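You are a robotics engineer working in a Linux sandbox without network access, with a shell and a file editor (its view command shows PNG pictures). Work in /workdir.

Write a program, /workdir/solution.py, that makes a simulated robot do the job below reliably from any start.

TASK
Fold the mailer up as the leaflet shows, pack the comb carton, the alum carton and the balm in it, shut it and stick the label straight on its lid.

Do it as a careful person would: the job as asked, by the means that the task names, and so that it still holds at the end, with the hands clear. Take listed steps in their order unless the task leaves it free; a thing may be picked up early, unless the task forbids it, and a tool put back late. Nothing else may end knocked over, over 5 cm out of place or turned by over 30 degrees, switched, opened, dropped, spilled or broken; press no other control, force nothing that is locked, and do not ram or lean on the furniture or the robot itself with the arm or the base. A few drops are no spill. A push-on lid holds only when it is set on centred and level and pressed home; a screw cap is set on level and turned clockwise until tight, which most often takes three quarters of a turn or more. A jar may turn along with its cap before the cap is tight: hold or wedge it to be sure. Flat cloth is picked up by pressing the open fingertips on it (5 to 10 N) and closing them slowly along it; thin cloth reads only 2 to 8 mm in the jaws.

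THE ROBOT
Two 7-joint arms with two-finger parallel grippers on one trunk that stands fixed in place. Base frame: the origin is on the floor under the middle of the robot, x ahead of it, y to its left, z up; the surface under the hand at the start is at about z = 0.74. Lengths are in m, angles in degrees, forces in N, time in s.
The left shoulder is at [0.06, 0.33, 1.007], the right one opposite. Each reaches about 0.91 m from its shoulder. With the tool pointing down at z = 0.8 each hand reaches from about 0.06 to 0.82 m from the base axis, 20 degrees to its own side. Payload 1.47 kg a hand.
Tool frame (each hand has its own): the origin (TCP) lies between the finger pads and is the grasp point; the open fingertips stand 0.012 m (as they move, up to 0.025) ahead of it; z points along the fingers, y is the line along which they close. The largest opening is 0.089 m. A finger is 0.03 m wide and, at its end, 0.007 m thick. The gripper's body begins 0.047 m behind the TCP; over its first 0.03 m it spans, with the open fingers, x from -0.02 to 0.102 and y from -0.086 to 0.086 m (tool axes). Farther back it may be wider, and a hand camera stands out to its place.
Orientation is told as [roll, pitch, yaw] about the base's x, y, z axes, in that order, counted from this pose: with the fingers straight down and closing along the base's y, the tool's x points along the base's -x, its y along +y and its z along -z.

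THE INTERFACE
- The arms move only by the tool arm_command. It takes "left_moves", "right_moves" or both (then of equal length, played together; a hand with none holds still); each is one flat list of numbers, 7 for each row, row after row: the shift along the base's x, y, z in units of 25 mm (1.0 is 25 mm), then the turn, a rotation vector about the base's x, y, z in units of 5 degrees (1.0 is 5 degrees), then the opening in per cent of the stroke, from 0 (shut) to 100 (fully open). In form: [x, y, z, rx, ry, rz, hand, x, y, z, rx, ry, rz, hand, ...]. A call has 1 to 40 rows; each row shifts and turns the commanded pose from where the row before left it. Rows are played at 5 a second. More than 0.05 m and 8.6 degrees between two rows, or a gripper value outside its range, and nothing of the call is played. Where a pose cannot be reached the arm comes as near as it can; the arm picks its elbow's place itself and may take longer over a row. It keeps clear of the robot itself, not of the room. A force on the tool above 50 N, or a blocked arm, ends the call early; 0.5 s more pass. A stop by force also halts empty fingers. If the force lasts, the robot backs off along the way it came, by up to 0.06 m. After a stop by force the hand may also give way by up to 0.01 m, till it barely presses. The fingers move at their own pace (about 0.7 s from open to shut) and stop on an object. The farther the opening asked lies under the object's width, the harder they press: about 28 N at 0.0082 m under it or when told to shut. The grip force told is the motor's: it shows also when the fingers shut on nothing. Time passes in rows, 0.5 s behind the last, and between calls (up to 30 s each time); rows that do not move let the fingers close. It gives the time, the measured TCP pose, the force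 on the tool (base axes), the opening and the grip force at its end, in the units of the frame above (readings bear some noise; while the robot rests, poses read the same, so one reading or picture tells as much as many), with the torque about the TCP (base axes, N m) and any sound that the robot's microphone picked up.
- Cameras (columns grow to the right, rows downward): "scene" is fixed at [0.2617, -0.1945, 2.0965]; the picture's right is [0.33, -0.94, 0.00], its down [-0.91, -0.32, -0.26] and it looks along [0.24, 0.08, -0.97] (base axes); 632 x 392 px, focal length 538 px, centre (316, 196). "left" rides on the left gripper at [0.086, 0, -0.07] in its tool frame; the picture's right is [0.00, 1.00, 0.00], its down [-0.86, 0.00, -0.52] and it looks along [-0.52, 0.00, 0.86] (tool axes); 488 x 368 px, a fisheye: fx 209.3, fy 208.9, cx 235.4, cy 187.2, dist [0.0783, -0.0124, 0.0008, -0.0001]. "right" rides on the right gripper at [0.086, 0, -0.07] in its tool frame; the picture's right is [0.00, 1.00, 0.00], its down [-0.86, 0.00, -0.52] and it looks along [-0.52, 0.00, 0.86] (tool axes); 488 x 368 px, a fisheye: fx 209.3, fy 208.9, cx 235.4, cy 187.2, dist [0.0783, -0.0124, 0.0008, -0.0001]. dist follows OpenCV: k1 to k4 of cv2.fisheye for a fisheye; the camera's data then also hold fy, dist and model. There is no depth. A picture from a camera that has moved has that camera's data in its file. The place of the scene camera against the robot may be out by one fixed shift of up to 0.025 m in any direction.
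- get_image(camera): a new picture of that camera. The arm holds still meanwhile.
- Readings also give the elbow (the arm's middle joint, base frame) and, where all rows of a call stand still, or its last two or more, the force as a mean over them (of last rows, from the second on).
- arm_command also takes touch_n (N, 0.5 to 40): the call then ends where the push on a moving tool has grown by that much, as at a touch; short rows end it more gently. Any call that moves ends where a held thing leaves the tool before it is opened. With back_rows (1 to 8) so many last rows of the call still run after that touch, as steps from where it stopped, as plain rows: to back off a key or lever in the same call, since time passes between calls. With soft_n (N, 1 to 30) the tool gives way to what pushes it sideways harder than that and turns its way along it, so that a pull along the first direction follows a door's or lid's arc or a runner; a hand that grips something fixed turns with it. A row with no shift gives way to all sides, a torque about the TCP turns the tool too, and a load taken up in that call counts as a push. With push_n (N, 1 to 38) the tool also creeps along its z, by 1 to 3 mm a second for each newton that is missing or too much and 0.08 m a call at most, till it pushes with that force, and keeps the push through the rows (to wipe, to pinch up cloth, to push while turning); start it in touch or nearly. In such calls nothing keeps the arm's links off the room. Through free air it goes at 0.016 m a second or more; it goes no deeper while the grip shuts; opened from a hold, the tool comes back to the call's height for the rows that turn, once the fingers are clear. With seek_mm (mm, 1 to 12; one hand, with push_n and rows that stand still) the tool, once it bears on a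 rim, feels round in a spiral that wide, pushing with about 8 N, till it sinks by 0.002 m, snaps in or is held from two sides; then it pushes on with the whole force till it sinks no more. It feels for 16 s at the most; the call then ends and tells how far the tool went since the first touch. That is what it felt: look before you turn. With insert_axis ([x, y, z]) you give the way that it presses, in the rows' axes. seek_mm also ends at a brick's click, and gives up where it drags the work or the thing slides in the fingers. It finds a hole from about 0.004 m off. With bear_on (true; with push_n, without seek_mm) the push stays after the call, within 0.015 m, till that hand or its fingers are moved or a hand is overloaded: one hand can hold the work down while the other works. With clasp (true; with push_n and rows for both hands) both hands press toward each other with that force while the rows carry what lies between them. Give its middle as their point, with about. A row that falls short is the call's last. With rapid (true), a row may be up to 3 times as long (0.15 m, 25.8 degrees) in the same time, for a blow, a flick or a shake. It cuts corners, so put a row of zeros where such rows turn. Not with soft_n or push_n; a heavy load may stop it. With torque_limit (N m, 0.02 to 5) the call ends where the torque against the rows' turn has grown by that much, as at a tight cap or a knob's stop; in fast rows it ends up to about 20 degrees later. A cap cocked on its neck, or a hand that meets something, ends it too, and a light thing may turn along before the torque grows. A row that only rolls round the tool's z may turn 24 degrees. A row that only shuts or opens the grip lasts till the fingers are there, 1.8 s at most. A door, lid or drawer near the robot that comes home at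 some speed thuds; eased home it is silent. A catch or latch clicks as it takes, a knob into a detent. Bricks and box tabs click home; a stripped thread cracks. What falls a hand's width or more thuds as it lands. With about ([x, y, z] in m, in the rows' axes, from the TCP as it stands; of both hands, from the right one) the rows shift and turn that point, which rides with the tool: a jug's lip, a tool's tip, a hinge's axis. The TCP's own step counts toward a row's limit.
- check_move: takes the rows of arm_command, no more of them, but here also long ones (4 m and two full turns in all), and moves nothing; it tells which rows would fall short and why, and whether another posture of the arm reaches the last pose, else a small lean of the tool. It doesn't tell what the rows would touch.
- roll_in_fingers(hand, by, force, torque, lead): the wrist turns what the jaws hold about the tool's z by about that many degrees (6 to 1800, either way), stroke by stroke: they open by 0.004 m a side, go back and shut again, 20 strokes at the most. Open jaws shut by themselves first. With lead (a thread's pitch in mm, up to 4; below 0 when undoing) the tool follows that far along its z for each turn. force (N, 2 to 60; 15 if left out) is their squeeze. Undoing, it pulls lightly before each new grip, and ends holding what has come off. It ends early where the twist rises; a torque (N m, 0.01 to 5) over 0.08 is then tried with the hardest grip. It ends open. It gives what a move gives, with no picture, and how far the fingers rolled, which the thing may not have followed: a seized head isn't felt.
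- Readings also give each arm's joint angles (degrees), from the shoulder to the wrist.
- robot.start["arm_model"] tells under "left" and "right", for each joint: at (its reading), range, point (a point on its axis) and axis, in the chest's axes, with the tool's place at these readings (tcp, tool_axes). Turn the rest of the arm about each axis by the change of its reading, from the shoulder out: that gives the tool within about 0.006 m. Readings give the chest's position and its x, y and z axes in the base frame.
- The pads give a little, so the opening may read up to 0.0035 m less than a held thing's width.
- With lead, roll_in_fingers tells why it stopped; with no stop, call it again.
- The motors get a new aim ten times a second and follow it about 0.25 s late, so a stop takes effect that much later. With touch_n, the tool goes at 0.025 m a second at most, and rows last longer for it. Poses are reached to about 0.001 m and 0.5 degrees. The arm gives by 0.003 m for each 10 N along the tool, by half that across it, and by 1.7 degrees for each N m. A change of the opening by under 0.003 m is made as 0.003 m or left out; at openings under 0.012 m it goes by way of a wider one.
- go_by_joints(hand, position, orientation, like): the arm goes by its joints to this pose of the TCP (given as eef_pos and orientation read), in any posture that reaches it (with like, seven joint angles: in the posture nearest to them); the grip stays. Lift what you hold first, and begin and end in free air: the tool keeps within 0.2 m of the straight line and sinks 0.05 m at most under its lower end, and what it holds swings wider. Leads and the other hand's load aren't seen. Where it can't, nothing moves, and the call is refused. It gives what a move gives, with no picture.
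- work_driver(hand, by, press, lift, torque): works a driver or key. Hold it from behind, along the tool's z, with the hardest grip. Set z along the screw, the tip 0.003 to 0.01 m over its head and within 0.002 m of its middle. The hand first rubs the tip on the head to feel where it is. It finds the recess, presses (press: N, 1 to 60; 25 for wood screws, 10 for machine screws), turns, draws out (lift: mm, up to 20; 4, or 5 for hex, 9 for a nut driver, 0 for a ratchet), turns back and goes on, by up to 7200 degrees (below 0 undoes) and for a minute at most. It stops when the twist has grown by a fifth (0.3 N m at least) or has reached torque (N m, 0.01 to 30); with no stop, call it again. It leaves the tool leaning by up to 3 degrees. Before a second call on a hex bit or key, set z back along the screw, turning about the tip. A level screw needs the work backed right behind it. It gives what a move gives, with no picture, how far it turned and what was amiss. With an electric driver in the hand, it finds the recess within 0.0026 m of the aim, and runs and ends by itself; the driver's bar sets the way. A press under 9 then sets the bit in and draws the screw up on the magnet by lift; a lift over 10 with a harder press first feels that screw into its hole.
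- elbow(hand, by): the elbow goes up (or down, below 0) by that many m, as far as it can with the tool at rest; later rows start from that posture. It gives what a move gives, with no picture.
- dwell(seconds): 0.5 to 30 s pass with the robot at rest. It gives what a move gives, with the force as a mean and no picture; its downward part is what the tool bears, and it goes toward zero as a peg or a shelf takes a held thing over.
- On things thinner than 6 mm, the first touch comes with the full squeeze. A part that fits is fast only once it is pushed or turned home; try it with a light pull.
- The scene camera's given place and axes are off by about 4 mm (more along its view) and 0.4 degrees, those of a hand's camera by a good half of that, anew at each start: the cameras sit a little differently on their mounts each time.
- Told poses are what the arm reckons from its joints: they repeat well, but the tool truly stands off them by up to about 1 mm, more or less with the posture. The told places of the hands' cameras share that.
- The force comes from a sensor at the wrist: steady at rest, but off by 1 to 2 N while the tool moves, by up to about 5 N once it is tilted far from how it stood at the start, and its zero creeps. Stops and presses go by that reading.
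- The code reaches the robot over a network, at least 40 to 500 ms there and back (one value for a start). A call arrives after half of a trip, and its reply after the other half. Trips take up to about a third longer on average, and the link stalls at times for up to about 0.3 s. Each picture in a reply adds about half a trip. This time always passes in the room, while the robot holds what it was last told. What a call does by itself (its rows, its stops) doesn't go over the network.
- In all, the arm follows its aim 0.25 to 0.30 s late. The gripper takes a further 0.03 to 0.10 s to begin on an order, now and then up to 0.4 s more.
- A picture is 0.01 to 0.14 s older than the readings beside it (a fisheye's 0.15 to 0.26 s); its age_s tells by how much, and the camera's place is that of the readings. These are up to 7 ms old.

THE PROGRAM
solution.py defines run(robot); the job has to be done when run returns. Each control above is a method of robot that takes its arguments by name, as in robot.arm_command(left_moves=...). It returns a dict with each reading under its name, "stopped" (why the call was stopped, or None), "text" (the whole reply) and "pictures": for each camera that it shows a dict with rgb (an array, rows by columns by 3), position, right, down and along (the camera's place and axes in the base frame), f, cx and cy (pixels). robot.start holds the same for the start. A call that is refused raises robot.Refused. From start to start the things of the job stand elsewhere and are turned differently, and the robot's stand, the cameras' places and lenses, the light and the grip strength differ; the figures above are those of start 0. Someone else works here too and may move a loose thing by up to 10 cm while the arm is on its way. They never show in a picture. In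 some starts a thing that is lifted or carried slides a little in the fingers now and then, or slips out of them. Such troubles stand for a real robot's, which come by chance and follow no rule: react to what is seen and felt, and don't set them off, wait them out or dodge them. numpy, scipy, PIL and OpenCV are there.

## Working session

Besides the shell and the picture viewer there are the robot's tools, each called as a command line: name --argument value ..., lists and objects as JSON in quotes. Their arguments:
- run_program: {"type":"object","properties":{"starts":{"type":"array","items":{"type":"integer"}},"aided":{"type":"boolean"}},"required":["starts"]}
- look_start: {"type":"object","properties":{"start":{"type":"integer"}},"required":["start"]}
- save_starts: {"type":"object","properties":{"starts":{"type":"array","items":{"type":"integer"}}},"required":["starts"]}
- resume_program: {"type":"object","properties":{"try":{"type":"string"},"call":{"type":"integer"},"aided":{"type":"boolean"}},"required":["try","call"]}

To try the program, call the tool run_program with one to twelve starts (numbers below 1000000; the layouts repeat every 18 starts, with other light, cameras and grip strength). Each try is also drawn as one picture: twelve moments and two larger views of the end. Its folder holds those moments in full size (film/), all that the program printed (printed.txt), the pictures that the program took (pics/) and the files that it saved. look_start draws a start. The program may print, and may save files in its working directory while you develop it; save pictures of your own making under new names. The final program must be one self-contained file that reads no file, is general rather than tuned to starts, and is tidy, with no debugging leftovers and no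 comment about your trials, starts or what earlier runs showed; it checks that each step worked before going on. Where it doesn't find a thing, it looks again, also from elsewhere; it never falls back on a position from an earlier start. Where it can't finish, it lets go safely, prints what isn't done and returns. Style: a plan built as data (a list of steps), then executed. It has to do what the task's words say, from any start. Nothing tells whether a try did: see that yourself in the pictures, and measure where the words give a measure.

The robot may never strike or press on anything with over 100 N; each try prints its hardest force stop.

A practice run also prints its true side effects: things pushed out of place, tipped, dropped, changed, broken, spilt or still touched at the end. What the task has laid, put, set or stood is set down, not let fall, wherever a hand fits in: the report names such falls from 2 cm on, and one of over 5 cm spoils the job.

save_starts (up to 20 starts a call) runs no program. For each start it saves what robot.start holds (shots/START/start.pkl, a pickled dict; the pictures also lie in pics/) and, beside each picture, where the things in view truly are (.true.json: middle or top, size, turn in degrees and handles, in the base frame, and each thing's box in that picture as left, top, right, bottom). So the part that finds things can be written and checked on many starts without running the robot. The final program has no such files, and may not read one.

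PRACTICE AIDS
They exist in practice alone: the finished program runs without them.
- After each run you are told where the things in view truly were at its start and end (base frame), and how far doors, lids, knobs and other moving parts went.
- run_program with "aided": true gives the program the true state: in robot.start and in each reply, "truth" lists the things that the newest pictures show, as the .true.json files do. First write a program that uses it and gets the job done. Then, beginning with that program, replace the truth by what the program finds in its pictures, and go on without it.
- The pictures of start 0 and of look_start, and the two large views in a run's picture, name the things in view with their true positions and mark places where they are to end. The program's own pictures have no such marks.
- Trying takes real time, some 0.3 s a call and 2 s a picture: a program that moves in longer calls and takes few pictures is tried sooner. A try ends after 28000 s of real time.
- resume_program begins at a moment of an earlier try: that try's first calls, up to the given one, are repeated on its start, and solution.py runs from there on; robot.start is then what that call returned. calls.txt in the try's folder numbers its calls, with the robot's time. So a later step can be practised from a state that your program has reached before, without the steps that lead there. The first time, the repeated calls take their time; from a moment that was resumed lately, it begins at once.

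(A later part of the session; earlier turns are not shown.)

```bash
cd /workdir/dev && cat src/p3_room.py src/p6_prepare.py; cat mk; ls; grep -n "tr(\|pk(" src/*.py
```

```text
# ---------------------------------------------------------------- things on the table

class Good(NamedTuple):
    name: str
    colour: str
    length: float
    width: float
    place: tuple    # where its middle is let go in the box (u, v, z)

    def top(self, frame):
        """Points all over its top, when it lies in this frame."""
        return frame.point([(u, v, GOOD_HEIGHT) for u in span(-self.length, self.length, 14) / 2
                            for v in span(-self.width, self.width, 14) / 2])


GOOD_HEIGHT = 16.0
COMB = Good("comb carton", "yellow", 110, 28, (0, -13, 23))
ALUM = Good("alum carton", "green", 60, 36, (-27, -2, 28))
BALM = Good("balm", "red", 53, 53, (27, -2, 28))
GOODS = (COMB, ALUM, BALM)
FEEDER_TOP = 75.0
FEEDER_OUTLINE = [(s * u, v, 0) for s in SIDES for u, v in ((38, -22), (60, 0), (60, 120))]


class Grid:
    """Level cells around a point, for looking at the table from straight above."""

    def __init__(self, x, y, half_x, half_y, cell):
        self.corner, self.cell = np.array([x - half_x, y - half_y]), cell
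        self.xy = self.corner + cell * np.indices(
            (int(2 * half_x / cell), int(2 * half_y / cell))).transpose(1, 2, 0)

    def seen(self, views, image, z):
        """Each view's image at the cells, were they at this height above the table."""
        points = np.dstack([self.xy, np.full(self.xy.shape[:2], TABLE + z)])
        return np.array([view.sample(image, view.project(points)) for view in views])

    def index(self, points):
        index = np.rint((points[..., :2] - self.corner) / self.cell).astype(int)
        return np.clip(index, 0, np.array(self.xy.shape[:2]) - 1)

    def at(self, values, points):
        index = self.index(points)
        return values[index[..., 0], index[..., 1]]

    def hull(self, points):
        """Which cells lie within the convex hull of the points."""
        corners = cv2.convexHull(self.index(points)[:, ::-1].astype(np.int32))
        return cv2.fillConvexPoly(np.zeros(self.xy.shape[:2], np.uint8), corners, 1) > 0

    def depth(self, mask):
        """How far each cell lies inside the mask."""
        return self.cell * cv2.distanceTransform(np.uint8(mask), cv2.DIST_L2, 5).clip(0, 999)

    def distance(self, mask):
        """How far each cell lies from the mask; negative within it."""
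        return self.depth(~mask) - self.depth(mask)

    def distance_from(self, outlines):
        return self.distance(np.any([self.hull(outline) for outline in outlines], 0))

    def closed(self, mask, radius):
        return self.depth(self.depth(~mask) <= radius) > radius

    @staticmethod
    def blobs(mask):
        count, labels = cv2.connectedComponents(np.uint8(mask))
        return sorted((labels == k for k in range(1, count)), key=np.sum, reverse=True)


class Room:
    """Where the table is, and how far each spot is from the tall things that stand on it."""

    def __init__(self, views, blank, feeder):
        grid = self.grid = Grid(550, 0, 450, 750, 4)
        bare = grid.seen(views, "table", 0).max(0) > 0.5
        points = MAILER.points(blank)
        card = np.any([grid.hull(points[MAILER.owner == k]) for k in range(len(MAILER.panels))], 0)
        free = grid.closed(bare | card, 12)
        self.inside = -grid.distance(grid.hull(grid.xy[grid.blobs(free)[0] & bare]))
        blocked = (self.inside > 12) & ~free
        tall = [blob for blob in grid.blobs(blocked) if grid.depth(blob).max() > 42]
        tall.append(grid.hull(feeder.point(FEEDER_OUTLINE)))
        self.clear = grid.distance(np.any(tall, 0))


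def find_good(good, views, room, z=GOOD_HEIGHT - 3):
    """The frame of a good, its x along its length, from the view that shows most of it."""
    grid, found = Grid(550, 100, 400, 600, 2), []
    on_table = room.grid.at(room.inside, grid.xy) > 0
    for view, image in zip(views, grid.seen(views, good.colour, z)):
        for blob in grid.blobs(grid.closed((image > 0.5) & on_table, 6))[:3]:
            (x, y), (a, b), angle = cv2.minAreaRect(grid.xy[blob].astype(np.float32))
            misfit = abs(max(a, b) - good.length) + abs(min(a, b) - good.width)
            if min(a, b) > good.width - 8 and max(a, b) > good.length - 10 and misfit < 45:
                far = np.linalg.norm(view.eye - (x, y, TABLE))
                found.append((misfit + far / 30, Frame(x, y, angle + 90 * (b > a))))
    return min(found, key=lambda entry: entry[0])[1] if found else None


def find_label(views, near, radius, turn, z):
    """The frame of a level label, x along its length, if it is seen near this frame."""
    state = dict(x=near.origin[0], y=near.origin[1], yaw=near.yaw, z=z)
    state = search(LABEL, state, views, radius, turn, 6 if radius > 50 else 3, "white")
    state, _ = fit(LABEL, state, views, dict(x=8, y=8, yaw=15), image="white")
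    if agreement(LABEL, state, views, "white")[0] < 40:
        return None
    return Frame(state["x"], state["y"], state["yaw"])


def find_feeder(views, x, y, radius):
    """The frame of the label on its feeder, y pointing toward the feeder."""
    label = find_label(views, Frame(x, y, 0), radius, 90, FEEDER_TOP)
    for turn in (0, 180) if label else ():
        frame = Frame(*label.origin[:2], wrap(label.yaw + turn))
        spots = frame.point([[(u, v, FEEDER_TOP) for u in (-40, 0, 40) for v in (40, 60, 80, 100)]])
        if np.max([view.sample("dark", view.project(spots)).mean() for view in views]) > 0.6:
            return frame
    return None


# ---------------------------------------------------------------- getting ready

class Station(NamedTuple):
    """What a stage of the work asks of the mailer's place, in the mailer's frame."""
    best_x: float
    room: list       # the outline that tall things must stay out of
    footing: list    # spots that need the table under them


FLOOR_CORNERS = [(u, v) for u in (-83, 83) for v in (-40, 40)]
FOR_BACK_WALL = Station(440, [(-225, -48), (-120, -112), (120, -112), (225, -48), (225, 48),
                              (135, 110), (200, 170), (200, 285), (-70, 285), (-225, 48)],
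                        FLOOR_CORNERS)
FOR_FRONT_WALL = Station(480, [(-225, -48), (-120, -112), (0, -190), (130, -190), (225, -48),
                               (225, 48), (130, 150), (-130, 150), (-225, 48)],
                         FLOOR_CORNERS + [(32, -128)])
FOR_THE_REST = Station(465, [(-225, -48), (-170, -110), (170, -110), (250, -70), (250, 95),
                             (130, 200), (-130, 170), (-225, 48)], FLOOR_CORNERS)
STATIONS = (FOR_BACK_WALL, FOR_FRONT_WALL, FOR_THE_REST)
STEER_U = 186.0          # where the jaws straddle a flat inner wall to steer the mailer
STEER_OPENING = 79.0     # the jaws just touch that wall, which is not to be squeezed


def at_places(places, spots):
    """Where spots of the mailer's frame lie for each (x, y, yaw) of the mailer."""
    x, y, yaw = np.moveaxis(np.asarray(places, float)[..., None], -2, 0)
    u, v = np.asarray(spots, float).T[:2]
    return np.stack([x + cos(yaw) * u - sin(yaw) * v, y + sin(yaw) * u + cos(yaw) * v], -1)


def drawback(room, station, places, margin):
    """How ill the places suit a station."""
    outline = np.linspace(station.room, np.roll(station.room, 1, 0), 12).reshape(-1, 2)
    cramped = margin - room.grid.at(room.clear, at_places(places, outline)).min(-1)
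    overhang = margin - room.grid.at(room.inside, at_places(places, station.footing)).min(-1)
    x, y, yaw = np.transpose(places)
    return (10 * (cramped.clip(0) + overhang.clip(0) + (abs(wrap(yaw - SQUARE)) - 2).clip(0))
            + np.hypot(x - station.best_x, 0.6 * y))


def best_place(room, station):
    places = np.array([(x, y, SQUARE) for x in range(280, 600, 5) for y in range(-60, 220, 5)])
    return places[drawback(room, station, places, 14).argmin()]


def routes_between(start, goal):
    """Series of places that lead from one to the other by way of various detours."""
    routes, turn = [], wrap(goal[2] - start[2])
    for turn in [turn, turn - 360 * np.sign(turn)][:1 + (abs(turn) > 140)]:
        end = np.array([*goal[:2], start[2] + turn])
        for shift in 20 * (np.indices((11, 11)).reshape(2, -1).T - 5):
            via = (start + end)[:2] / 2 + shift
            for parts in ((0.5, 0.5), (0, 1)):
                stops = [start, *([*via, start[2] + part * turn] for part in parts), end]
                routes.append(np.vstack([np.linspace(*leg, 8) for leg in zip(stops, stops[1:])]))
    return np.array(routes)


def plan_steering(job, goal):
    """The side to steer by, where that hand's camera points (along u), and the route."""
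    room, routes, plans = job.room, routes_between(job.place, goal), []
    steps = np.diff(routes, axis=1)
    rightward = steps[..., 0] * cos(routes[:, 1:, 2]) + steps[..., 1] * sin(routes[:, 1:, 2])

    def lack(margin, distances, spots):
        return (margin - room.grid.at(distances, at_places(routes, spots)).min(-1)).clip(0).sum(-1)

    rim = job.box.local(MAILER.points(job.mailer))[::12]
    common = (np.linalg.norm(steps, axis=2).sum(1)
              + 10 * (lack(18, room.clear, rim) + lack(70, room.inside, [(0, 0)])))
    for s, hand in job.hands.items():
        arms = at_places(routes, [(s * STEER_U, 0)])[:, :, 0] - hand.arm.shoulder[:2]
        stretch = (abs(np.linalg.norm(arms, axis=2) - 470) - 200).clip(0).sum(1)
        for camera in SIDES:
            twist = abs(wrap(routes[..., 2] + 90 * (1 - camera) - bearing(arms.T).T))
            body = [(s * STEER_U + camera * x, y) for x, y in ((0, 86), (0, -86), (-25, 0), (105, 0))]
            cost = (common + 3 * (s * rightward).clip(0).sum(1) + 20 * (camera != s)
                    + 20 * (stretch + (twist - 150).clip(0).sum(1) + lack(15, room.clear, body))
                    + 20 * lack(15, room.inside, [(s * STEER_U, v) for v in (-45, 45)]))
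            plans.append((cost.min(), s, camera, routes[cost.argmin()]))
    return min(plans, key=lambda plan: plan[0])[1:]


def survey(job):
    """Find everything, and calibrate the hand cameras on the flat mailer."""
    for s, hand in job.hands.items():
        hand.swing_to(Pose(np.array([460, -290 * s, TABLE + 290]), tool(Z, X), 0))
        hand.grip(0)
    wide = job.photograph()
    job.mailer = search(MAILER, dict(x=440, y=40, yaw=SQUARE), wide, 280, 180, 14)
    close = []
    for s, hand in job.hands.items():
        middle = np.array([np.clip(job.mailer["x"], 420, 500), job.mailer["y"], TABLE])
        for twist, out in ((85, 20), (0, 60), (-110, 70)):
            toward = heading(s * twist)
            job.fly(s, tips_at(middle + (0, -s * out, 200), leaning(8, toward, toward)))
            close += job.photograph(s)
        job.stand_off(s)
    close += job.photograph()
    job.mailer, _ = fit(MAILER, job.mailer, close, dict(x=20, y=20, yaw=10))
    job.mailer, _ = fit(MAILER, job.mailer, close, dict(x=20, y=20, yaw=10),
                        list(job.cameras.values()), reaches=(6, 4, 3, 2, 2))
    for view in close:
        confirmed, denied = agreement(MAILER, job.mailer, [view])
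        need(confirmed > 10 * denied, "the mailer was not seen lying flat and still")
    job.feeder = find_feeder(wide[1:], 460, -330, 240) or seek_feeder(job)
    job.room = Room(wide + close, job.mailer, job.feeder)
    for good in GOODS:
        job.goods[good] = find_good(good, wide + close, job.room) or seek(job, good)


def seek_feeder(job):
    """Look for the label from several places above the table."""
    for x, y, twist in ((420, -300, -60), (560, -330, 0), (360, -330, 100), (450, -150, 90)):
        job.fly(RIGHT, tips_at((x, y, TABLE + 260), tool(Z, heading(twist))))
        frame = find_feeder(job.photograph(RIGHT), x, y, 240)
        if frame:
            return frame
    raise Trouble("the label is nowhere to be seen")


def steer(job, s, camera, route):
    """Slide the mailer along the route, the jaws of hand s loosely astride its flat side."""
    hand, start = job.hands[s], job.box

    def astride(z, w):
        return job.box(tips_at((s * STEER_U, 0, z), tool(Z, camera * X), w))

    across = (s * (at_places(route, [(s * STEER_U, 0)])[:, 0, 1] - job.mailer["y"])).max()
    job.stand_off(-s, away=max(190, 270 + across))
    job.fly(s, astride(70, FULL_OPENING))
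    job.look()
    need(np.linalg.norm(job.box.origin - start.origin) < 15, "the mailer has been moved")
    hand.go(astride(10, FULL_OPENING), astride(1, FULL_OPENING))
    hand.holds = "astride"
    hand.bear(3)
    sink = fingers_ahead(STEER_OPENING) - fingers_ahead(FULL_OPENING)
    hand.go(*[hand.aim.plus(sink * Z).opened(STEER_OPENING)] * 3)
    hand.bear(4)
    for places in (route, route[-1:], route[-1:]):
        grasp = job.box.relative(hand.aim)
        hand.go(*(Frame(*place)(grasp) for place in places), step=14, turn=3.5, touch_n=14)
        blocked, yaw = job.rig.reply["stopped"], bearing((hand.aim.R @ grasp.R.T)[:, 0])
        job.mailer.update(zip("xy", hand.aim.p - rot(Z, yaw) @ grasp.p), yaw=yaw)
        job.look()
        tr('steered', _r(job.box.local(hand.tips()), 1))
        miss = job.place - route[-1]
        if blocked or np.linalg.norm(miss[:2]) < 5 and abs(wrap(miss[2])) < 1.5:
            break
    job.let_go(s)


def bring_to(job, station):
    """Make sure that the mailer lies where the next stage has room."""
    goal = best_place(job.room, station)
    for tolerance in (12, 20, 30, 40, 50):
        if drawback(job.room, station, job.place, 8) < drawback(job.room, station, goal, 8) + tolerance:
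            return clear_the_way(job, [job.place])
        s, camera, route = plan_steering(job, goal)
        clear_the_way(job, route)
        steer(job, s, camera, route)
        job.look()
    raise Trouble("the mailer does not follow the fingers")


def clear_the_way(job, route):
    """Set aside the goods that lie where the mailer and the fingers will pass."""
    room = job.room
    aside = room.grid.distance_from([
        *at_places(route, job.box.local(MAILER.points(job.mailer))[::6]),
        *(at_places(best_place(room, station), station.room) for station in STATIONS)])
    job.sight_goods()
    for good in GOODS:
        if room.grid.at(aside, good.top(job.goods[good])).min() < 5:
            set_aside(job, good, aside)


#!/usr/bin/env python
"""mk final | mk [run=NNN,MMM first=i,j] [last=j,k] [tries=n] [verb=1]"""
import sys,glob,pickle,zlib,base64,py_compile
src=''.join(open(f).read() for f in sorted(glob.glob('/workdir/dev/src/p*.py')))
if sys.argv[1:]!=['final']:
    o=dict(a.split('=') for a in sys.argv[1:]); R=[]
    if 'run' in o:
        runs=o['run'].split(',')
        for r,first,last in zip(runs,o['first'].split(','),o['last'].split(',') if 'last' in o else ['None']*len(runs)):
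            d=glob.glob(f'/workdir/runs/{r}*')[0]; n,S=pickle.load(open(glob.glob(d+'/**/dev.pkl',recursive=True)[0],'rb'))['states'][int(first)]
            R.append((n,int(first),eval(last),[S['hands'][s]['aim'][0].tolist() for s in (-1,1)],base64.b64encode(zlib.compress(pickle.dumps(S))).decode()))
            print('resume',d.split('/')[-1],n)
    src+=f'\nRESUMES={R!r}\nOFFSET=0; FIRST=0; LAST={None if R else o.get("last")}; VERB={o.get("verb",0)}; STATE=None\n'+(f'ATTEMPTS={o["tries"]}\n' if 'tries' in o else '')+open('/workdir/dev/wrap.py').read()
    if 'exp' in o: src+='\n'+open('/workdir/dev/'+o['exp']).read()
open('/workdir/solution.py','w').write(src); py_compile.compile('/workdir/solution.py',doraise=True)
brief
cam.py
chk.py
dv.py
ed.py
geo.py
last
lib.py
mk
mock.py
mock_extra.py
old
py
s
sheet
src
st1.py
st2.py
st3.py
st4.py
st5.py
st6.py
st7.py
wrap.py
src/p4_motion.py:71:            reply = getattr(self.robot, control)(**arguments)
src/p4_motion.py:75:        self.clicks += "click" in str(reply.get("heard"))
src/p6_prepare.py:146:        tr('steered', _r(job.box.local(hand.tips()), 1))
src/p7_fold.py:33:        pk('lift')
src/p7_fold.py:56:        pk('60')
src/p7_fold.py:58:        pk('76')
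src/p7_fold.py:64:    pk('143')
src/p7_fold.py:93:    pk('tipped')
src/p7_fold.py:220:        tr('pinched', pinched)
src/p7_fold.py:228:    tr('pushed')
src/p8_pack.py:92:    tr('inbox', good.name, round(area / good.length / good.width, 2))
src/p9_close.py:49:    tr('wing', pinched)
src/p9_close.py:81:        pk('59')
src/p9_close.py:83:        pk('90')
src/p9_close.py:90:    tr('gap', round(gap, 1))
src/p9_close.py:133:    tr('label grasp', *grasp)
src/p9_close.py:158:        tr('held', _r(label_place(job).local(held.origin), 1), round(held.yaw - job.box.yaw, 1))
src/p9_close.py:159:        pk('held')
src/p9_close.py:186:    pk('over')
src/p9_close.py:191:    pk('pressed')
src/p9_close.py:211:    tr('stuck', _r(job.box.local(label.origin), 1), round(label.yaw - job.box.yaw, 1))
```

```bash
cd /workdir/dev && cat src/p1_shapes.py src/p2_vision.py; sed -n 1,40p ../runs/067_start42/log.txt | cut -c1-170
```

```text
# ---------------------------------------------------------------- shapes

class Panel(NamedTuple):
    """A convex flat piece; it hinges on its parent `crease` mm from the origin along `out`."""
    outline: list
    parent: object = None
    out: np.ndarray = X
    crease: float = 0.0


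def mailer_panels():
    def across(half):
        return half + [(-u, v) for u, v in half[::-1]]

    def strip(u0, v0, u1, v1):
        return [(u0, -v0), (u1, -v1), (u1, v1), (u0, v0)]

    ear = [(80, 47), (116, 47), (118.5, 50), (118.5, 92), (95, 107), (80, 107)]
    wing = [(72.2, 112), (90, 115), (103, 122), (116, 133), (128, 148), (128, 167), (72.2, 187)]
    panels = {
        "floor": Panel(across([(83.2, -FLOOR_V), (83.2, FLOOR_V)])),
        "front": Panel(across([(80, -FLOOR_V), (80, -110)]), "floor", -Y, FLOOR_V),
        "back": Panel(across([(80, FLOOR_V), (80, 108.6)]), "floor", Y, FLOOR_V),
        "lid": Panel(across([(73, 108.6), (73, 193)]), "back", Y, 108.6),
        "flap": Panel(across([(68, 192.1), (68, 236), (62, 248), (50, 253)]), "lid", Y, 192.1),
    }
    for s in SIDES:
        for name, outline, parent, crease in (
                ("front ear", [(u, -v) for u, v in ear], "front", 80),
                ("back ear", ear, "back", 80),
                ("wing", wing, "lid", 72.2),
                ("outer", strip(83.2, 45, 148.2, 45), "floor", 83.2),
                ("top", strip(148.2, 41.5, 155.2, 41.5), ("outer", s), 148.2),
                ("inner", strip(155.2, 41.5, 218.5, 38.3), ("top", s), 155.2)):
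            panels[name, s] = Panel([(s * u, v) for u, v in outline], parent, s * X, crease)
    return panels


class Shape:
    """Hinged panels. A state is a dict of "x", "y", "yaw", "z" and each panel's fold."""

    def __init__(self, panels, thickness, spacing):
        self.panels, self.thickness = panels, thickness
        self.faces, self.middles, rims = [], [], []
        for index, panel in enumerate(panels.values()):
            corners = np.array([(u, v, 0) for u, v in panel.outline], float)
            middle = corners.mean(0) + thickness / 2 * Z
            faces = [(*Z, thickness), (*-Z, 0)]
            for a, b in zip(corners, np.roll(corners, 1, 0)):
                tangent = unit(b - a)
                normal = np.cross(tangent, Z)
                normal *= np.sign(normal @ (a - middle))
                faces.append((*normal, normal @ a))
                count = max(1, round(np.linalg.norm(b - a) / spacing))
                rims += [(index, *(a + (b - a) * (k + 0.5) / count + z * Z), *tangent)
                         for k in range(count) for z in (0, thickness)]
            self.faces.append(np.array(faces))
            self.middles.append(middle)
        rims = np.array(rims)
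        self.owner, self.rim, self.tangent = rims[:, 0].astype(int), rims[:, 1:4], rims[:, 4:]

    def placed(self, state):
        """Each panel's rotation and shift in the base frame."""
        frames = {None: (rot(Z, state["yaw"]),
                         np.array([state["x"], state["y"], TABLE + state.get("z", 0)]))}
        for name, panel in self.panels.items():
            R, t = frames[panel.parent]
            if state.get(name):
                fold = rot((panel.out[1], -panel.out[0], 0), state[name])
                hinge = panel.out * panel.crease + self.thickness / 2 * Z
                R, t = R @ fold, t + R @ (hinge - fold @ hinge)
            frames[name] = R, t
        return [np.array([frames[name][k] for name in self.panels]) for k in (0, 1)]

    def points(self, state, which=slice(None)):
        R, t = self.placed(state)
        owner = self.owner[which]
        return np.einsum("nij,nj->ni", R[owner], self.rim[which]) + t[owner]

    def hit(self, placed, eye, rays):
        """Which of the rays from the eye meet a panel."""
        met = np.zeros(len(rays), bool)
        for R, t, faces in zip(*placed, self.faces):
            normals = faces[:, :3] @ R.T
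            rate = rays @ normals.T + 1e-12
            reach = (faces[:, 3] - normals @ (eye - t)) / rate
            enter = np.where(rate < 0, reach, 0).max(1)
            met |= enter < np.where(rate > 0, reach, np.inf).min(1)
        return met

    def contour(self, state, view, everywhere=False):
        """The rim points on the silhouette: their indices, places, tangents and outward normals."""
        R, t = placed = self.placed(state)
        points = self.points(state)
        tangents = np.einsum("nij,nj->ni", R[self.owner], self.tangent)
        middles = (np.einsum("nij,nj->ni", R, self.middles) + t)[self.owner]
        rays = unit(points - view.eye)
        outward = unit(np.cross(tangents, rays))
        outward *= np.sign((outward * (points - middles)).sum(1))[:, None]
        keep = np.flatnonzero(view.shows(view.project(points)) | everywhere)
        for pixels in (0.01, 1.5, 3):
            beside = rays[keep] + outward[keep] * pixels / view.f[0]
            keep = keep[~self.hit(placed, view.eye, beside)]
        return keep, points[keep], tangents[keep], outward[keep]


MAILER = Shape(mailer_panels(), CARD, 6)
LABEL = Shape({"label": Panel([(-38, -22), (38, -22), (38, 22), (-38, 22)])}, 0.1, 3)


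# ---------------------------------------------------------------- vision

TABLE_COLOUR = np.array([113.0, 140.0, 167.0])


class Camera:
    """What is learned about a camera: its colour gains and how it sits on its mount."""

    def __init__(self, rgb):
        pixels = cv2.blur(rgb, (5, 5))[::3, ::3].reshape(-1, 3).astype(float)
        pixels = pixels[pixels.sum(1) > 200]
        warmth = (pixels[:, 0] - pixels[:, 2]) / pixels.sum(1)
        table = np.median(pixels[warmth < np.percentile(warmth, 5) + 0.04], axis=0)
        self.gains = (TABLE_COLOUR / table).astype(np.float32)
        self.mount = np.zeros(6)    # shift and turn, in the camera's own axes


class View:
    """One picture and the geometry of the camera that took it."""

    def __init__(self, picture, camera):
        self.camera = camera
        self.told_eye = 1000 * np.array(picture["position"])
        self.axes = np.array([picture[name] for name in ("right", "down", "along")])
        self.f = np.array([picture["f"], picture.get("fy", picture["f"])])
        self.centre = np.array([picture["cx"], picture["cy"]])
        self.fisheye = picture.get("dist")
        rgb = cv2.GaussianBlur(picture["rgb"] * camera.gains, (0, 0), 0.6)
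        r, g, b = (rgb / (rgb.sum(2, keepdims=True) + 15)).transpose(2, 0, 1)
        table = (b - r > 0.08) & (g - r > 0.04)
        self.rgb = rgb * (TABLE_COLOUR[1] / np.median(rgb[table, 1]) if table.any() else 1)
        streaks = (b - r > 0.008) & (abs(self.rgb[..., 1] - 138) < 25)
        self.images = {name: image.astype(np.float32) for name, image in {
            "card": (r - b) / 0.12,                     # +1 on card, -1 on the table
            "white": (self.rgb.min(2) - 165) / 40,      # +1 on the label, -1 on all else
            "table": cv2.medianBlur(np.uint8(table | streaks), 5),
            "dark": (self.rgb[..., 1] < 118) & (b - r > 0) & (b - r < 0.1),
            "yellow": (g - b > 0.095) & (g > 0.338) & (r > 0.35),
            "green": (g - b > 0.03) & (g - r > 0.06),
            "red": r - g > 0.13,
        }.items()}

    @property
    def eye(self):
        return self.told_eye + self.camera.mount[:3] @ self.axes

    def swung(self, crease, angle):
        """The same picture, had the world and the camera been turned about a crease."""
        view = copy(self)
        view.told_eye, view.axes = crease.swing(angle, self.told_eye), self.axes @ rot(crease.axis, angle).T
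        return view

    def project(self, points):
        ray = (points - self.eye) @ self.axes.T
        ray = ray + np.cross(np.radians(self.camera.mount[3:]), ray)
        off_axis = np.maximum(np.hypot(ray[..., 0], ray[..., 1]), 1e-9)
        angle = np.minimum(np.arctan2(off_axis, ray[..., 2]), 1.5)
        if self.fisheye is None:
            radius = np.tan(angle)
        else:
            radius = angle * np.polyval([*self.fisheye[::-1], 1], angle ** 2)
        return self.centre + self.f * ray[..., :2] * (radius / off_axis)[..., None]

    def shows(self, pixels):
        inside = ((pixels > 4) & (pixels < np.array(self.rgb.shape[1::-1]) - 5)).all(-1)
        return inside & (np.linalg.norm(pixels - self.centre, axis=-1) < 1.12 * self.f[0])

    def sample(self, image, pixels):
        """The image's values at a 2-D array of pixels; zero where the picture shows nothing."""
        values = cv2.remap(self.images[image], pixels.astype(np.float32), None, cv2.INTER_LINEAR)
        values[~self.shows(pixels)] = 0
        return values


class Edges(NamedTuple):
    """Rim points of a shape, with the pixels at which a view shows them and the normals there."""
    view: View
    rim: np.ndarray
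    pixels: np.ndarray
    normals: np.ndarray

    def errors(self, shape, state):
        return ((self.view.project(shape.points(state, self.rim)) - self.pixels)
                * self.normals).sum(1)


def find_edges(shape, state, view, reach, image="card"):
    """Seek, up to `reach` pixels across the silhouette, where the image falls from +1 to -1."""
    rim, points, tangents, outward = shape.contour(state, view)
    pixels = view.project(points)
    if not len(rim):
        return Edges(view, rim, pixels, pixels)
    normals = unit(view.project(points + tangents) - pixels)[:, ::-1] * [1, -1]
    normals *= np.sign(((view.project(points + outward) - pixels) * normals).sum(1))[:, None]
    steps = np.arange(-reach - 3, reach + 4)
    q = view.sample(image, pixels[:, None] + steps[:, None] * normals[:, None])
    inner, outer = (q[:, :-5] + q[:, 1:-4]) / 2, (q[:, 4:-1] + q[:, 5:]) / 2
    before, after, level = q[:, 2:-3], q[:, 3:-2], (inner + outer) / 2
    falls = (inner > 0.4) & (outer < -0.45) & (before >= level) & (after < level)
    offsets = np.where(falls, steps[2:-3] + (before - level) / np.abs(before - after + 1e-6), 999)
    offset = offsets[np.arange(len(rim)), np.abs(offsets).argmin(1)]
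    found = np.abs(offset) <= reach
    return Edges(view, rim[found], (pixels + offset[:, None] * normals)[found], normals[found])


def fit(shape, state, views, slack, cameras=(), image="card", reaches=(10, 6, 4, 3, 2)):
    """Fit the state's entries named in `slack` (how far each may be off) to the views.

    The mounts of the given cameras are fitted too. Returns the state and, for each
    of these entries, how uncertain it remains.
    """
    state, names = dict(state), list(slack)

    def put(values):
        state.update(zip(names, values))
        for camera, mount in zip(cameras, values[len(names):].reshape(-1, 6)):
            camera.mount = mount

    def errors(values):
        put(values)
        return np.concatenate([e.errors(shape, state) for e in edges])

    prior = np.concatenate([[state.get(name, 0.0) for name in names], np.zeros(6 * len(cameras))])
    spread = np.array([*slack.values(), *[3, 3, 3, 0.3, 0.3, 0.3] * len(cameras)])
    values = prior
    for reach in reaches:
        edges = [find_edges(shape, state, view, reach, image) for view in views]
        error = errors(values)
        slopes = np.array([(errors(values + 0.01 * step) - error) / 0.01
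                           for step in np.diag(spread)]).T
        change = np.zeros(len(values))
        for _ in range(4):
            weights = 1 / (1 + ((error + slopes @ change) / (0.2 * reach)) ** 2)
            stiffness = slopes.T @ (slopes * weights[:, None]) + np.eye(len(values))
            change = -np.linalg.solve(stiffness,
                                      slopes.T @ (weights * error) + (values - prior) / spread)
        values = values + change * spread
        put(values)
    return state, dict(zip(names, spread * np.sqrt(np.diag(np.linalg.inv(stiffness)))))


def agreement(shape, state, views, image="card"):
    """How many rim points the views confirm, and at how many they show bare table instead."""
    confirmed = denied = 0
    for view in views:
        confirmed += len(find_edges(shape, state, view, 2, image).rim)
        _, points, _, outward = shape.contour(state, view)
        if len(points):
            depth = np.linalg.norm(points - view.eye, axis=1, keepdims=True) / view.f[0]
            within = view.project(points - outward * depth * np.array([1, 3])[:, None, None])
            denied += (view.sample(image, within).max(0) < -0.6).sum()
    return confirmed, denied


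def search(shape, state, views, radius, turn, step, image="card"):
    """The best place for the shape on a level grid around the state."""
    shifts = np.arange(-radius, radius + 1, step)
    shifts = np.array([(x, y, 0) for x in shifts for y in shifts])
    origin = np.array([state["x"], state["y"], TABLE])
    extent = np.linalg.norm((shape.points(state) - origin)[:, :2], axis=1).max()
    probes = []
    for view in views:
        _, points, _, outward = shape.contour(state, view, everywhere=True)
        some = slice(None, None, len(points) // 50 + 1)
        probes.append((view, points[some] - origin, step * outward[some]))
    best = (-np.inf, state)
    for angle in span(-turn, turn, np.degrees(2 * step / extent)):
        R, score = rot(Z, angle).T, np.zeros(len(shifts))
        for view, points, outward in probes:
            for sign in (1, -1):
                pixels = view.project(origin + shifts[:, None] + (points - sign * outward) @ R)
                score += sign * view.sample(image, pixels).clip(-1, 1).sum(1)
        x, y, _ = origin + shifts[score.argmax()]
        if score.max() > best[0]:
            best = (score.max(), {**state, "x": x, "y": y, "yaw": wrap(state["yaw"] + angle)})
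    return best[1]


  found label [-2,1,-1]
  38 <0 survey @0 [310,-39,-110] err [-2.0,-0.7,-0.2]
  mounts [1.62,4.19,-0.11,0.16,-0.16,0.01] [-1.33,-0.37,-1.48,-0.14,-0.11,-0.11] stations [315,-10] [450,20] [405,-5]
  43 look 280/1 [310,-40,-110] err [-2.4,-1.8,-0.1]
  54 look 249/0 [315,-12,-91] err [-1.0,-3.0,-0.6]
  54 steered [-187.0,-0.5,0.0] L[1,3,5] [315,-12,-91] err [-1.0,-3.0,-0.6]
  steer -1 -1 to [315,-10,-90] via [313,-24,-100] got [315,-12,-91]
  59 look 302/1 [314,-11,-91] err [-1.1,-1.6,-0.5]
  59 <1 bring_to @38 [314,-11,-91] err [-1.1,-1.6,-0.5]
  78 look 130/3 [313,-9,-90] err [-1.7,-0.4,-0.5]
   83 PK lift bw=6 l=4 tf=-0 off [0,2,-1] L[-1.9,-2.8,24.8] R[1.5,4.4,-0.2]
   85 PK lift bw=17 l=11 tf=-0 off [0,2,-1] L[-2.0,-3.1,25.2] R[1.8,4.3,0.1]
   87 PK lift bw=33 l=12 tf=-0 off [0,2,-1] L[-1.5,-2.7,24.2] R[1.0,4.9,1.7]
   89 PK lift bw=51 l=12 tf=-0 off [0,2,-1] L[-1.8,-2.9,24.8] R[1.6,3.7,2.8]
  94 look 179/4 [314,-10,-91] err [-1.1,-1.0,0.1] bw=14/15
  94 <2 start_back_wall @59 [314,-10,-91] err [-1.1,-1.0,0.1]
   98 PK 60 bw=56 l=8 tf=2 off [-1,1,0] L[-1.5,-2.5,24.3] R[-0.4,0.6,-1.5]
   100 PK 76 bw=77 l=4 tf=1 off [-1,1,0] L[-2.1,-2.7,25.4] R[0.5,1.7,0.0]
  110 look 121/1 [314,-9,-90] err [0.2,-1.2,0.5] bw=33/35
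  119 look 41/0 [313,-11,-91] err [-0.5,-2.9,0.4]
   121 PK 143 bw=138 l=10 tf=1 off [-3,0,0] L[-1.4,-3.4,26.2] R[-0.5,3.0,2.8]
  129 look 146/0 [313,-11,-91] err [-0.9,-2.8,0.2] bw=68/69
  129 <3 fold_back_wall @94 [313,-11,-91] err [-0.9,-2.8,0.2]
   stop 130 stopped in row 1 (left hand): the held thing left the tool; the commanded pose is now the 
  140 look 206/0 [313,-10,-91] err [-1.3,-1.9,0.4]
   stop 144 stopped in row 3 (right hand): the held thing left the tool; the commanded pose is now the
   stop 146 stopped in row 5 (right hand): the force on the tool changed by as much as was asked; the 
  149 look 202/1 [338,-4,-90] err [-1.3,-2.0,0.1]
  149 steered [186.1,0.9,0.4] R[1,0,5] [338,-4,-90] err [-1.3,-2.0,0.1] bw=66/65
  steer 1 -1 to [450,20,-90] via [382,5,-90] got [338,-4,-90]
  154 look 241/0 [338,-4,-90] err [-1.1,-1.7,0.1]
  160 look 242/0 [338,-4,-90] err [-1.1,-1.8,0.1]
   stop 164 stopped in row 3 (right hand): the held thing left the tool; the commanded pose is now the
   stop 166 stopped in row 6 (right hand): the force on the tool changed by as much as was asked; the 
  169 look 231/0 [359,2,-89] err [-0.7,-2.0,-0.5]
  169 steered [185.7,0.6,0.2] R[0,0,3] [359,2,-89] err [-0.7,-2.0,-0.5]
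  steer 1 -1 to [450,20,-90] via [394,8,-90] got [359,2,-89]
   stop 186 stopped in row 3 (right hand): the held thing left the tool; the commanded pose is now the
   stop 191 stopped in row 4 (right hand): the force on the tool changed by as much as was asked; the 
  194 look 235/0 [364,5,-88] err [-1.6,-2.1,0.3]
```

```bash
cd /workdir/dev && cat wrap.py | head -120; sed -n 140,147p ../runs/067_start42/calls.txt | cut -c1-400; grep -c "as much as was asked" ../runs/067_*/log.txt; grep -c "  steer " ../runs/067_*/log.txt
```

```text
# ======== dev wrapper
import pickle as _pk, base64 as _b64, traceback as _tb, time as _time, sys as _sys
_LOG=open('log.txt','w')
def log(*a): _LOG.write(' '.join(map(str,a))+'\n'); _LOG.flush()
print=lambda *a:log('PRINT',*a)
def _r(v,n=0): return str(np.round(np.asarray(v,float),n).tolist() if n else np.round(np.asarray(v,float)).astype(int).tolist()).replace(' ','')
_N={'front':('fw','mailer front wall'),'back':('bw','mailer back wall'),'lid':('l','mailer lid'),'flap':('tf','mailer tuck flap')}
for _s,_w in ((-1,'left'),(1,'right')):
    for _k,_a,_n in (('front ear','fe','front ear'),('back ear','be','back ear'),('wing','lw','lid wing'),('outer','ow','outer wall'),('top','wt','wall top'),('inner','iw','inner wall')): _N[_k,_s]=(_w[0]+_a,f'mailer {_w} {_n}')
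class _Spy:
    def __init__(s,r,n): s._r=r; s.n=n; s.T={}; s.at={}; s.Refused=r.Refused; s.start=r.start; s.take(r.start); s.last=r.start
    def take(s,r):
        for t in r.get('truth',[]): s.T[t['name']]=t; s.at[t['name']]=s.n
    def __getattr__(s,k):
        f=getattr(s._r,k)
        def g(**kw):
            try: r=f(**kw)
            except s.Refused as e: log('   refused',s.n,k,kw.get('hand'),str(e)[:130]); raise
            s.n+=1; s.take(r); s.last={**s.last,**r}
            if VERB>1 and k=='arm_command': log('   ',s.n,*[f"{h.name[0]}{_r(JOB.box.local(h.tips()),1)}F{_r(JOB.box.R.T@h.force)}" for h in [setattr(JOB.rig,'reply',{**JOB.rig.reply,**r})][:0]+list(JOB.hands.values())],{a:b for a,b in kw.items() if a in('push_n','touch_n')} or '','M' if 'now the measured' in r['text'] else '')
            if r.get('heard'): log('   heard',r['heard'],'at',s.n)
            if r.get('stopped'): log('   stop',s.n,r['stopped'][:90])
            return r
        return g
def _say(job):
    r=SPY.last
    for h in job.hands.values(): log('    ',h.name[0],_r(h.pose.p),_r(r[h.name+'_orientation']),'F',_r(h.force),'w',round(h.pose.w,1),'q',_r(r[h.name+'_joint angles']))
    log('    ',[l[:230] for l in r['text'].split('\n') if l.strip() and not l.startswith(('left_','right_','time','chest','left j','right j','stopped'))])
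def _cmp(job,tag='',full=False,est=None):
    m=SPY.T.get('mailer'); e=est or job.mailer
    if not m: return log(' ',SPY.n,tag,_r([e['x'],e['y'],e['yaw']]))
    d=np.array([e['x']-m['centre'][0]*1000,e['y']-m['centre'][1]*1000,wrap(e['yaw']-m['yaw'])]); o=[]
    for k,(a,n) in _N.items():
        if n in SPY.T and SPY.at[n]>=SPY.n-2:
            t=SPY.T[n]['now']
            if abs(t-e.get(k,0))>(4 if k in('front','back','lid') else 10) or abs(t-_SH.get(k,0))>(6 if not full else 2): o.append(f"{a}={t:.0f}/{e.get(k,0):.0f}"); _SH[k]=t
    if o or full or np.abs(d[:2]).max()>1.6 or abs(d[2])>1.1 or m['tilt']>1: log(' ',SPY.n,tag,_r([e['x'],e['y'],e['yaw']]),'err',_r(d,1),*o,*([f"tilt{m['tilt']}"] if m['tilt']>1 else []))
    _ERR.append(np.abs(d))
_SH={}; _ERR=[]
def _dump(job):
    d={k:v for k,v in job.__dict__.items() if k in('mailer','folds','cameras','room','feeder')}; d['lifted']=set(job.lifted)
    d=dict(d,cameras={k:c.__dict__ for k,c in job.cameras.items()},room=job.room and {k:((v.clip(-254,254)/2).round().astype(np.int8)) for k,v in job.room.__dict__.items() if k!='grid'},feeder=job.feeder and job.feeder.__dict__,
           goods={g.name:f and f.__dict__ for g,f in job.goods.items()},hands={s:dict(holds=h.holds,carries=h.carries and tuple(h.carries),zero=h.zero,aim=tuple(h.aim)) for s,h in job.hands.items()})
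    return _pk.loads(_pk.dumps(d))
def _new(c,d): o=c.__new__(c); o.__dict__.update(d); return o
def _load(job,d):
    d=dict(d); H=d.pop('hands'); G=d.pop('goods'); job.__dict__.update(d)
    job.cameras={k:_new(Camera,v) for k,v in d['cameras'].items()}; job.room=_new(Room,{**{k:v.astype(float)*(2 if v.dtype==np.int8 else 1) for k,v in d['room'].items()},'grid':Grid(550,0,450,750,4)}); job.feeder=d['feeder'] and _new(Frame,d['feeder'])
    job.goods={g:G[g.name] and _new(Frame,G[g.name]) for g in GOODS if g.name in G}
    job.lifted=set(d.get('lifted',()))
    for g in GOODS:
        if g.name in d.get('packed',()): job.goods.pop(g)
    for s,h in job.hands.items(): h.__dict__.update(H[s]); h.aim=Pose(*h.aim); h.carries=h.carries and Pose(*h.carries)
_look=Job.look
def _look2(job,*a,**k):
    before=dict(mailer=dict(job.mailer),folds=dict(job.folds),args=a,cameras={k:c.__dict__ for k,c in job.cameras.items()})
    try: return _look(job,*a,**k)
    finally:
        _LOOKS.append(dict(before,n=SPY.n,after=dict(job.mailer),T={k:v for k,v in SPY.T.items() if SPY.at[k]>=SPY.n-1},eyes=[v.told_eye for v in job.views]))
        c,d=agreement(MAILER,job.mailer,job.views); _cmp(job,f'look {c}/{d}',c<60 or d>c/8)
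Job.look=_look2; _LOOKS=[]
_need=need
def need(c,m):
    if not c: log('  NEED',SPY.n,m,'<',*[f'{f.name}:{(f.line or "")[:0]}{f.lineno}' for f in _tb.extract_stack()[-5:-1]]); _say(JOB)
    _need(c,m)
def _trace(name,after):
    f=globals()[name]
    def g(*a,**k): r=f(*a,**k); after(r,*a); return r
    globals()[name]=g
def _ferr(f,n,k):
    t=SPY.T.get(n)
    return None if f is None else _r([*(f.origin[:2]-np.array(t['centre'][:2])*1000),(f.yaw-t['yaw']+k/2)%k-k/2]) if t else _r([*f.origin[:2],f.yaw])
_trace('find_good',lambda r,g,*a:log('  found',g.name[:4],_ferr(r,g.name,180 if g!=BALM else 1)) if VERB else 0)
_trace('find_feeder',lambda r,*a:log('  found label',_ferr(r,'label',360)))
_trace('set_aside',lambda r,job,g,a:log('  aside',g.name,_r(job.goods[g].origin[:2])))
_trace('steer',lambda r,job,s,c,route:log('  steer',s,c,'to',_r(route[-1]),'via',_r(route[len(route)//3]),'got',_r([job.mailer[k] for k in('x','y','yaw')])))
def tr(tag,*extra): _cmp(JOB,tag+' '+' '.join(map(str,extra))+' '+' '.join(h.name[0].upper()+_r(JOB.box.R.T@h.force) for h in JOB.hands.values() if np.linalg.norm(h.force)>2.5),True)
def pk(tag,*extra):
    if not SPY.T: return
    for c in ('scene','left','right'):
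        SPY.get_image(camera=c)
        if all(SPY.at.get(k,0)>SPY.n-3 for k in ('mailer','mailer back wall','mailer lid','mailer tuck flap')+(('label',) if 'label' in JOB.lifted else ())): break
    m=SPY.T['mailer']; B=Frame(m['centre'][0]*1000,m['centre'][1]*1000,m['yaw']); o=[]
    for k in ('back','lid','flap')+((('wing',-1),('wing',1)) if JOB.folds.get('flap') else ())+((('top',-1),('inner',-1),('top',1),('inner',1))+('front',('outer',-1),('outer',1)) if 'click' in tag else ()):
        a,n=_N[k]
        if SPY.at.get(n,0)>SPY.n-3 and 'label' not in JOB.lifted: o.append(f"{a}={SPY.T[n]['now']:.0f}")
    if 'label' in JOB.lifted: t=SPY.T['label']; o.append(f"lab{_r(B.local(np.array(t['centre'])*1000))} {wrap(t['yaw']-m['yaw'])} tilt{t['tilt']}")
    log('  ',SPY.n,'PK',tag,*extra,*o,'off',_r([*JOB.box.local(B.origin)[:2],wrap(B.yaw-JOB.box.yaw)]),*([f"tilt{m['tilt']}"] if m['tilt']>1 else []),*(h.name[0].upper()+_r(JOB.box.R.T@h.force,1) for h in JOB.hands.values() if np.linalg.norm(h.force)>1.5))
def run(robot):
    global SPY,JOB,OFFSET,FIRST,LAST,STATE
    if RESUMES: OFFSET,FIRST,LAST,_,STATE=min(RESUMES,key=lambda r:np.abs(np.array(r[3])-1000*np.array([robot.start[h+'_eef_pos'] for h in('left','right')])).sum())
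    SPY=_Spy(robot,OFFSET); states={}; T0=_time.time()
    if STATE:
        import zlib
        job=JOB=Job.__new__(Job); job.rig=Rig(SPY); job.hands=dict(zip(SIDES,job.rig.hands)); job.views=[]; _load(job,_pk.loads(zlib.decompress(_b64.b64decode(STATE))))
    else: job=JOB=Job(SPY)
    try:
        for i,step in list(enumerate(PLAN))[FIRST:LAST]:
            states[i]=(SPY.n,_dump(job)); n0=SPY.n
            if VERB: log('==',i,step.aim,'@',SPY.n)
            ok=carry_out(job,step); _cmp(job,f'<{i} {step.action.__name__} @{n0}',True)
            if i==0: log('  mounts',*[_r(c.mount,2) for c in job.cameras.values()],'stations',*[_r(best_place(job.room,s)[:2]) for s in STATIONS])
            if not ok: log('FAILED',i,step.aim); break
        else: states[i+1]=(SPY.n,_dump(job)); log('END',SPY.n,'t',round(SPY.last['time']),'max err',_r(np.max(_ERR,0),1) if _ERR else '')
    except Exception: log(_tb.format_exc()[-900:])
    log('wall',_time.strftime('%H:%M',_time.gmtime(T0)),_time.strftime('%H:%M',_time.gmtime()),'cpu',round(_time.process_time()))
    _pk.dump(dict(states=states,looks=_LOOKS),open('dev.pkl','wb'))
140 189.3 s get_image
141 191.1 s arm_command
142 191.9 s arm_command
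143 192.7 s arm_command
144 194.6 s arm_command
145 195.4 s arm_command
146 197.8 s arm_command
147 198.9 s dwell
../runs/067_start36/log.txt:3
../runs/067_start38/log.txt:2
../runs/067_start39/log.txt:2
../runs/067_start41/log.txt:1
../runs/067_start42/log.txt:7
../runs/067_start44/log.txt:4
../runs/067_start45/log.txt:3
../runs/067_start48/log.txt:3
../runs/067_start50/log.txt:2
../runs/067_start51/log.txt:3
../runs/067_start52/log.txt:1
../runs/067_start53/log.txt:0
../runs/067_start36/log.txt:4
../runs/067_start38/log.txt:4
../runs/067_start39/log.txt:3
../runs/067_start41/log.txt:4
../runs/067_start42/log.txt:9
../runs/067_start44/log.txt:6
../runs/067_start45/log.txt:4
../runs/067_start48/log.txt:5
../runs/067_start50/log.txt:3
../runs/067_start51/log.txt:4
../runs/067_start52/log.txt:3
../runs/067_start53/log.txt:3
```

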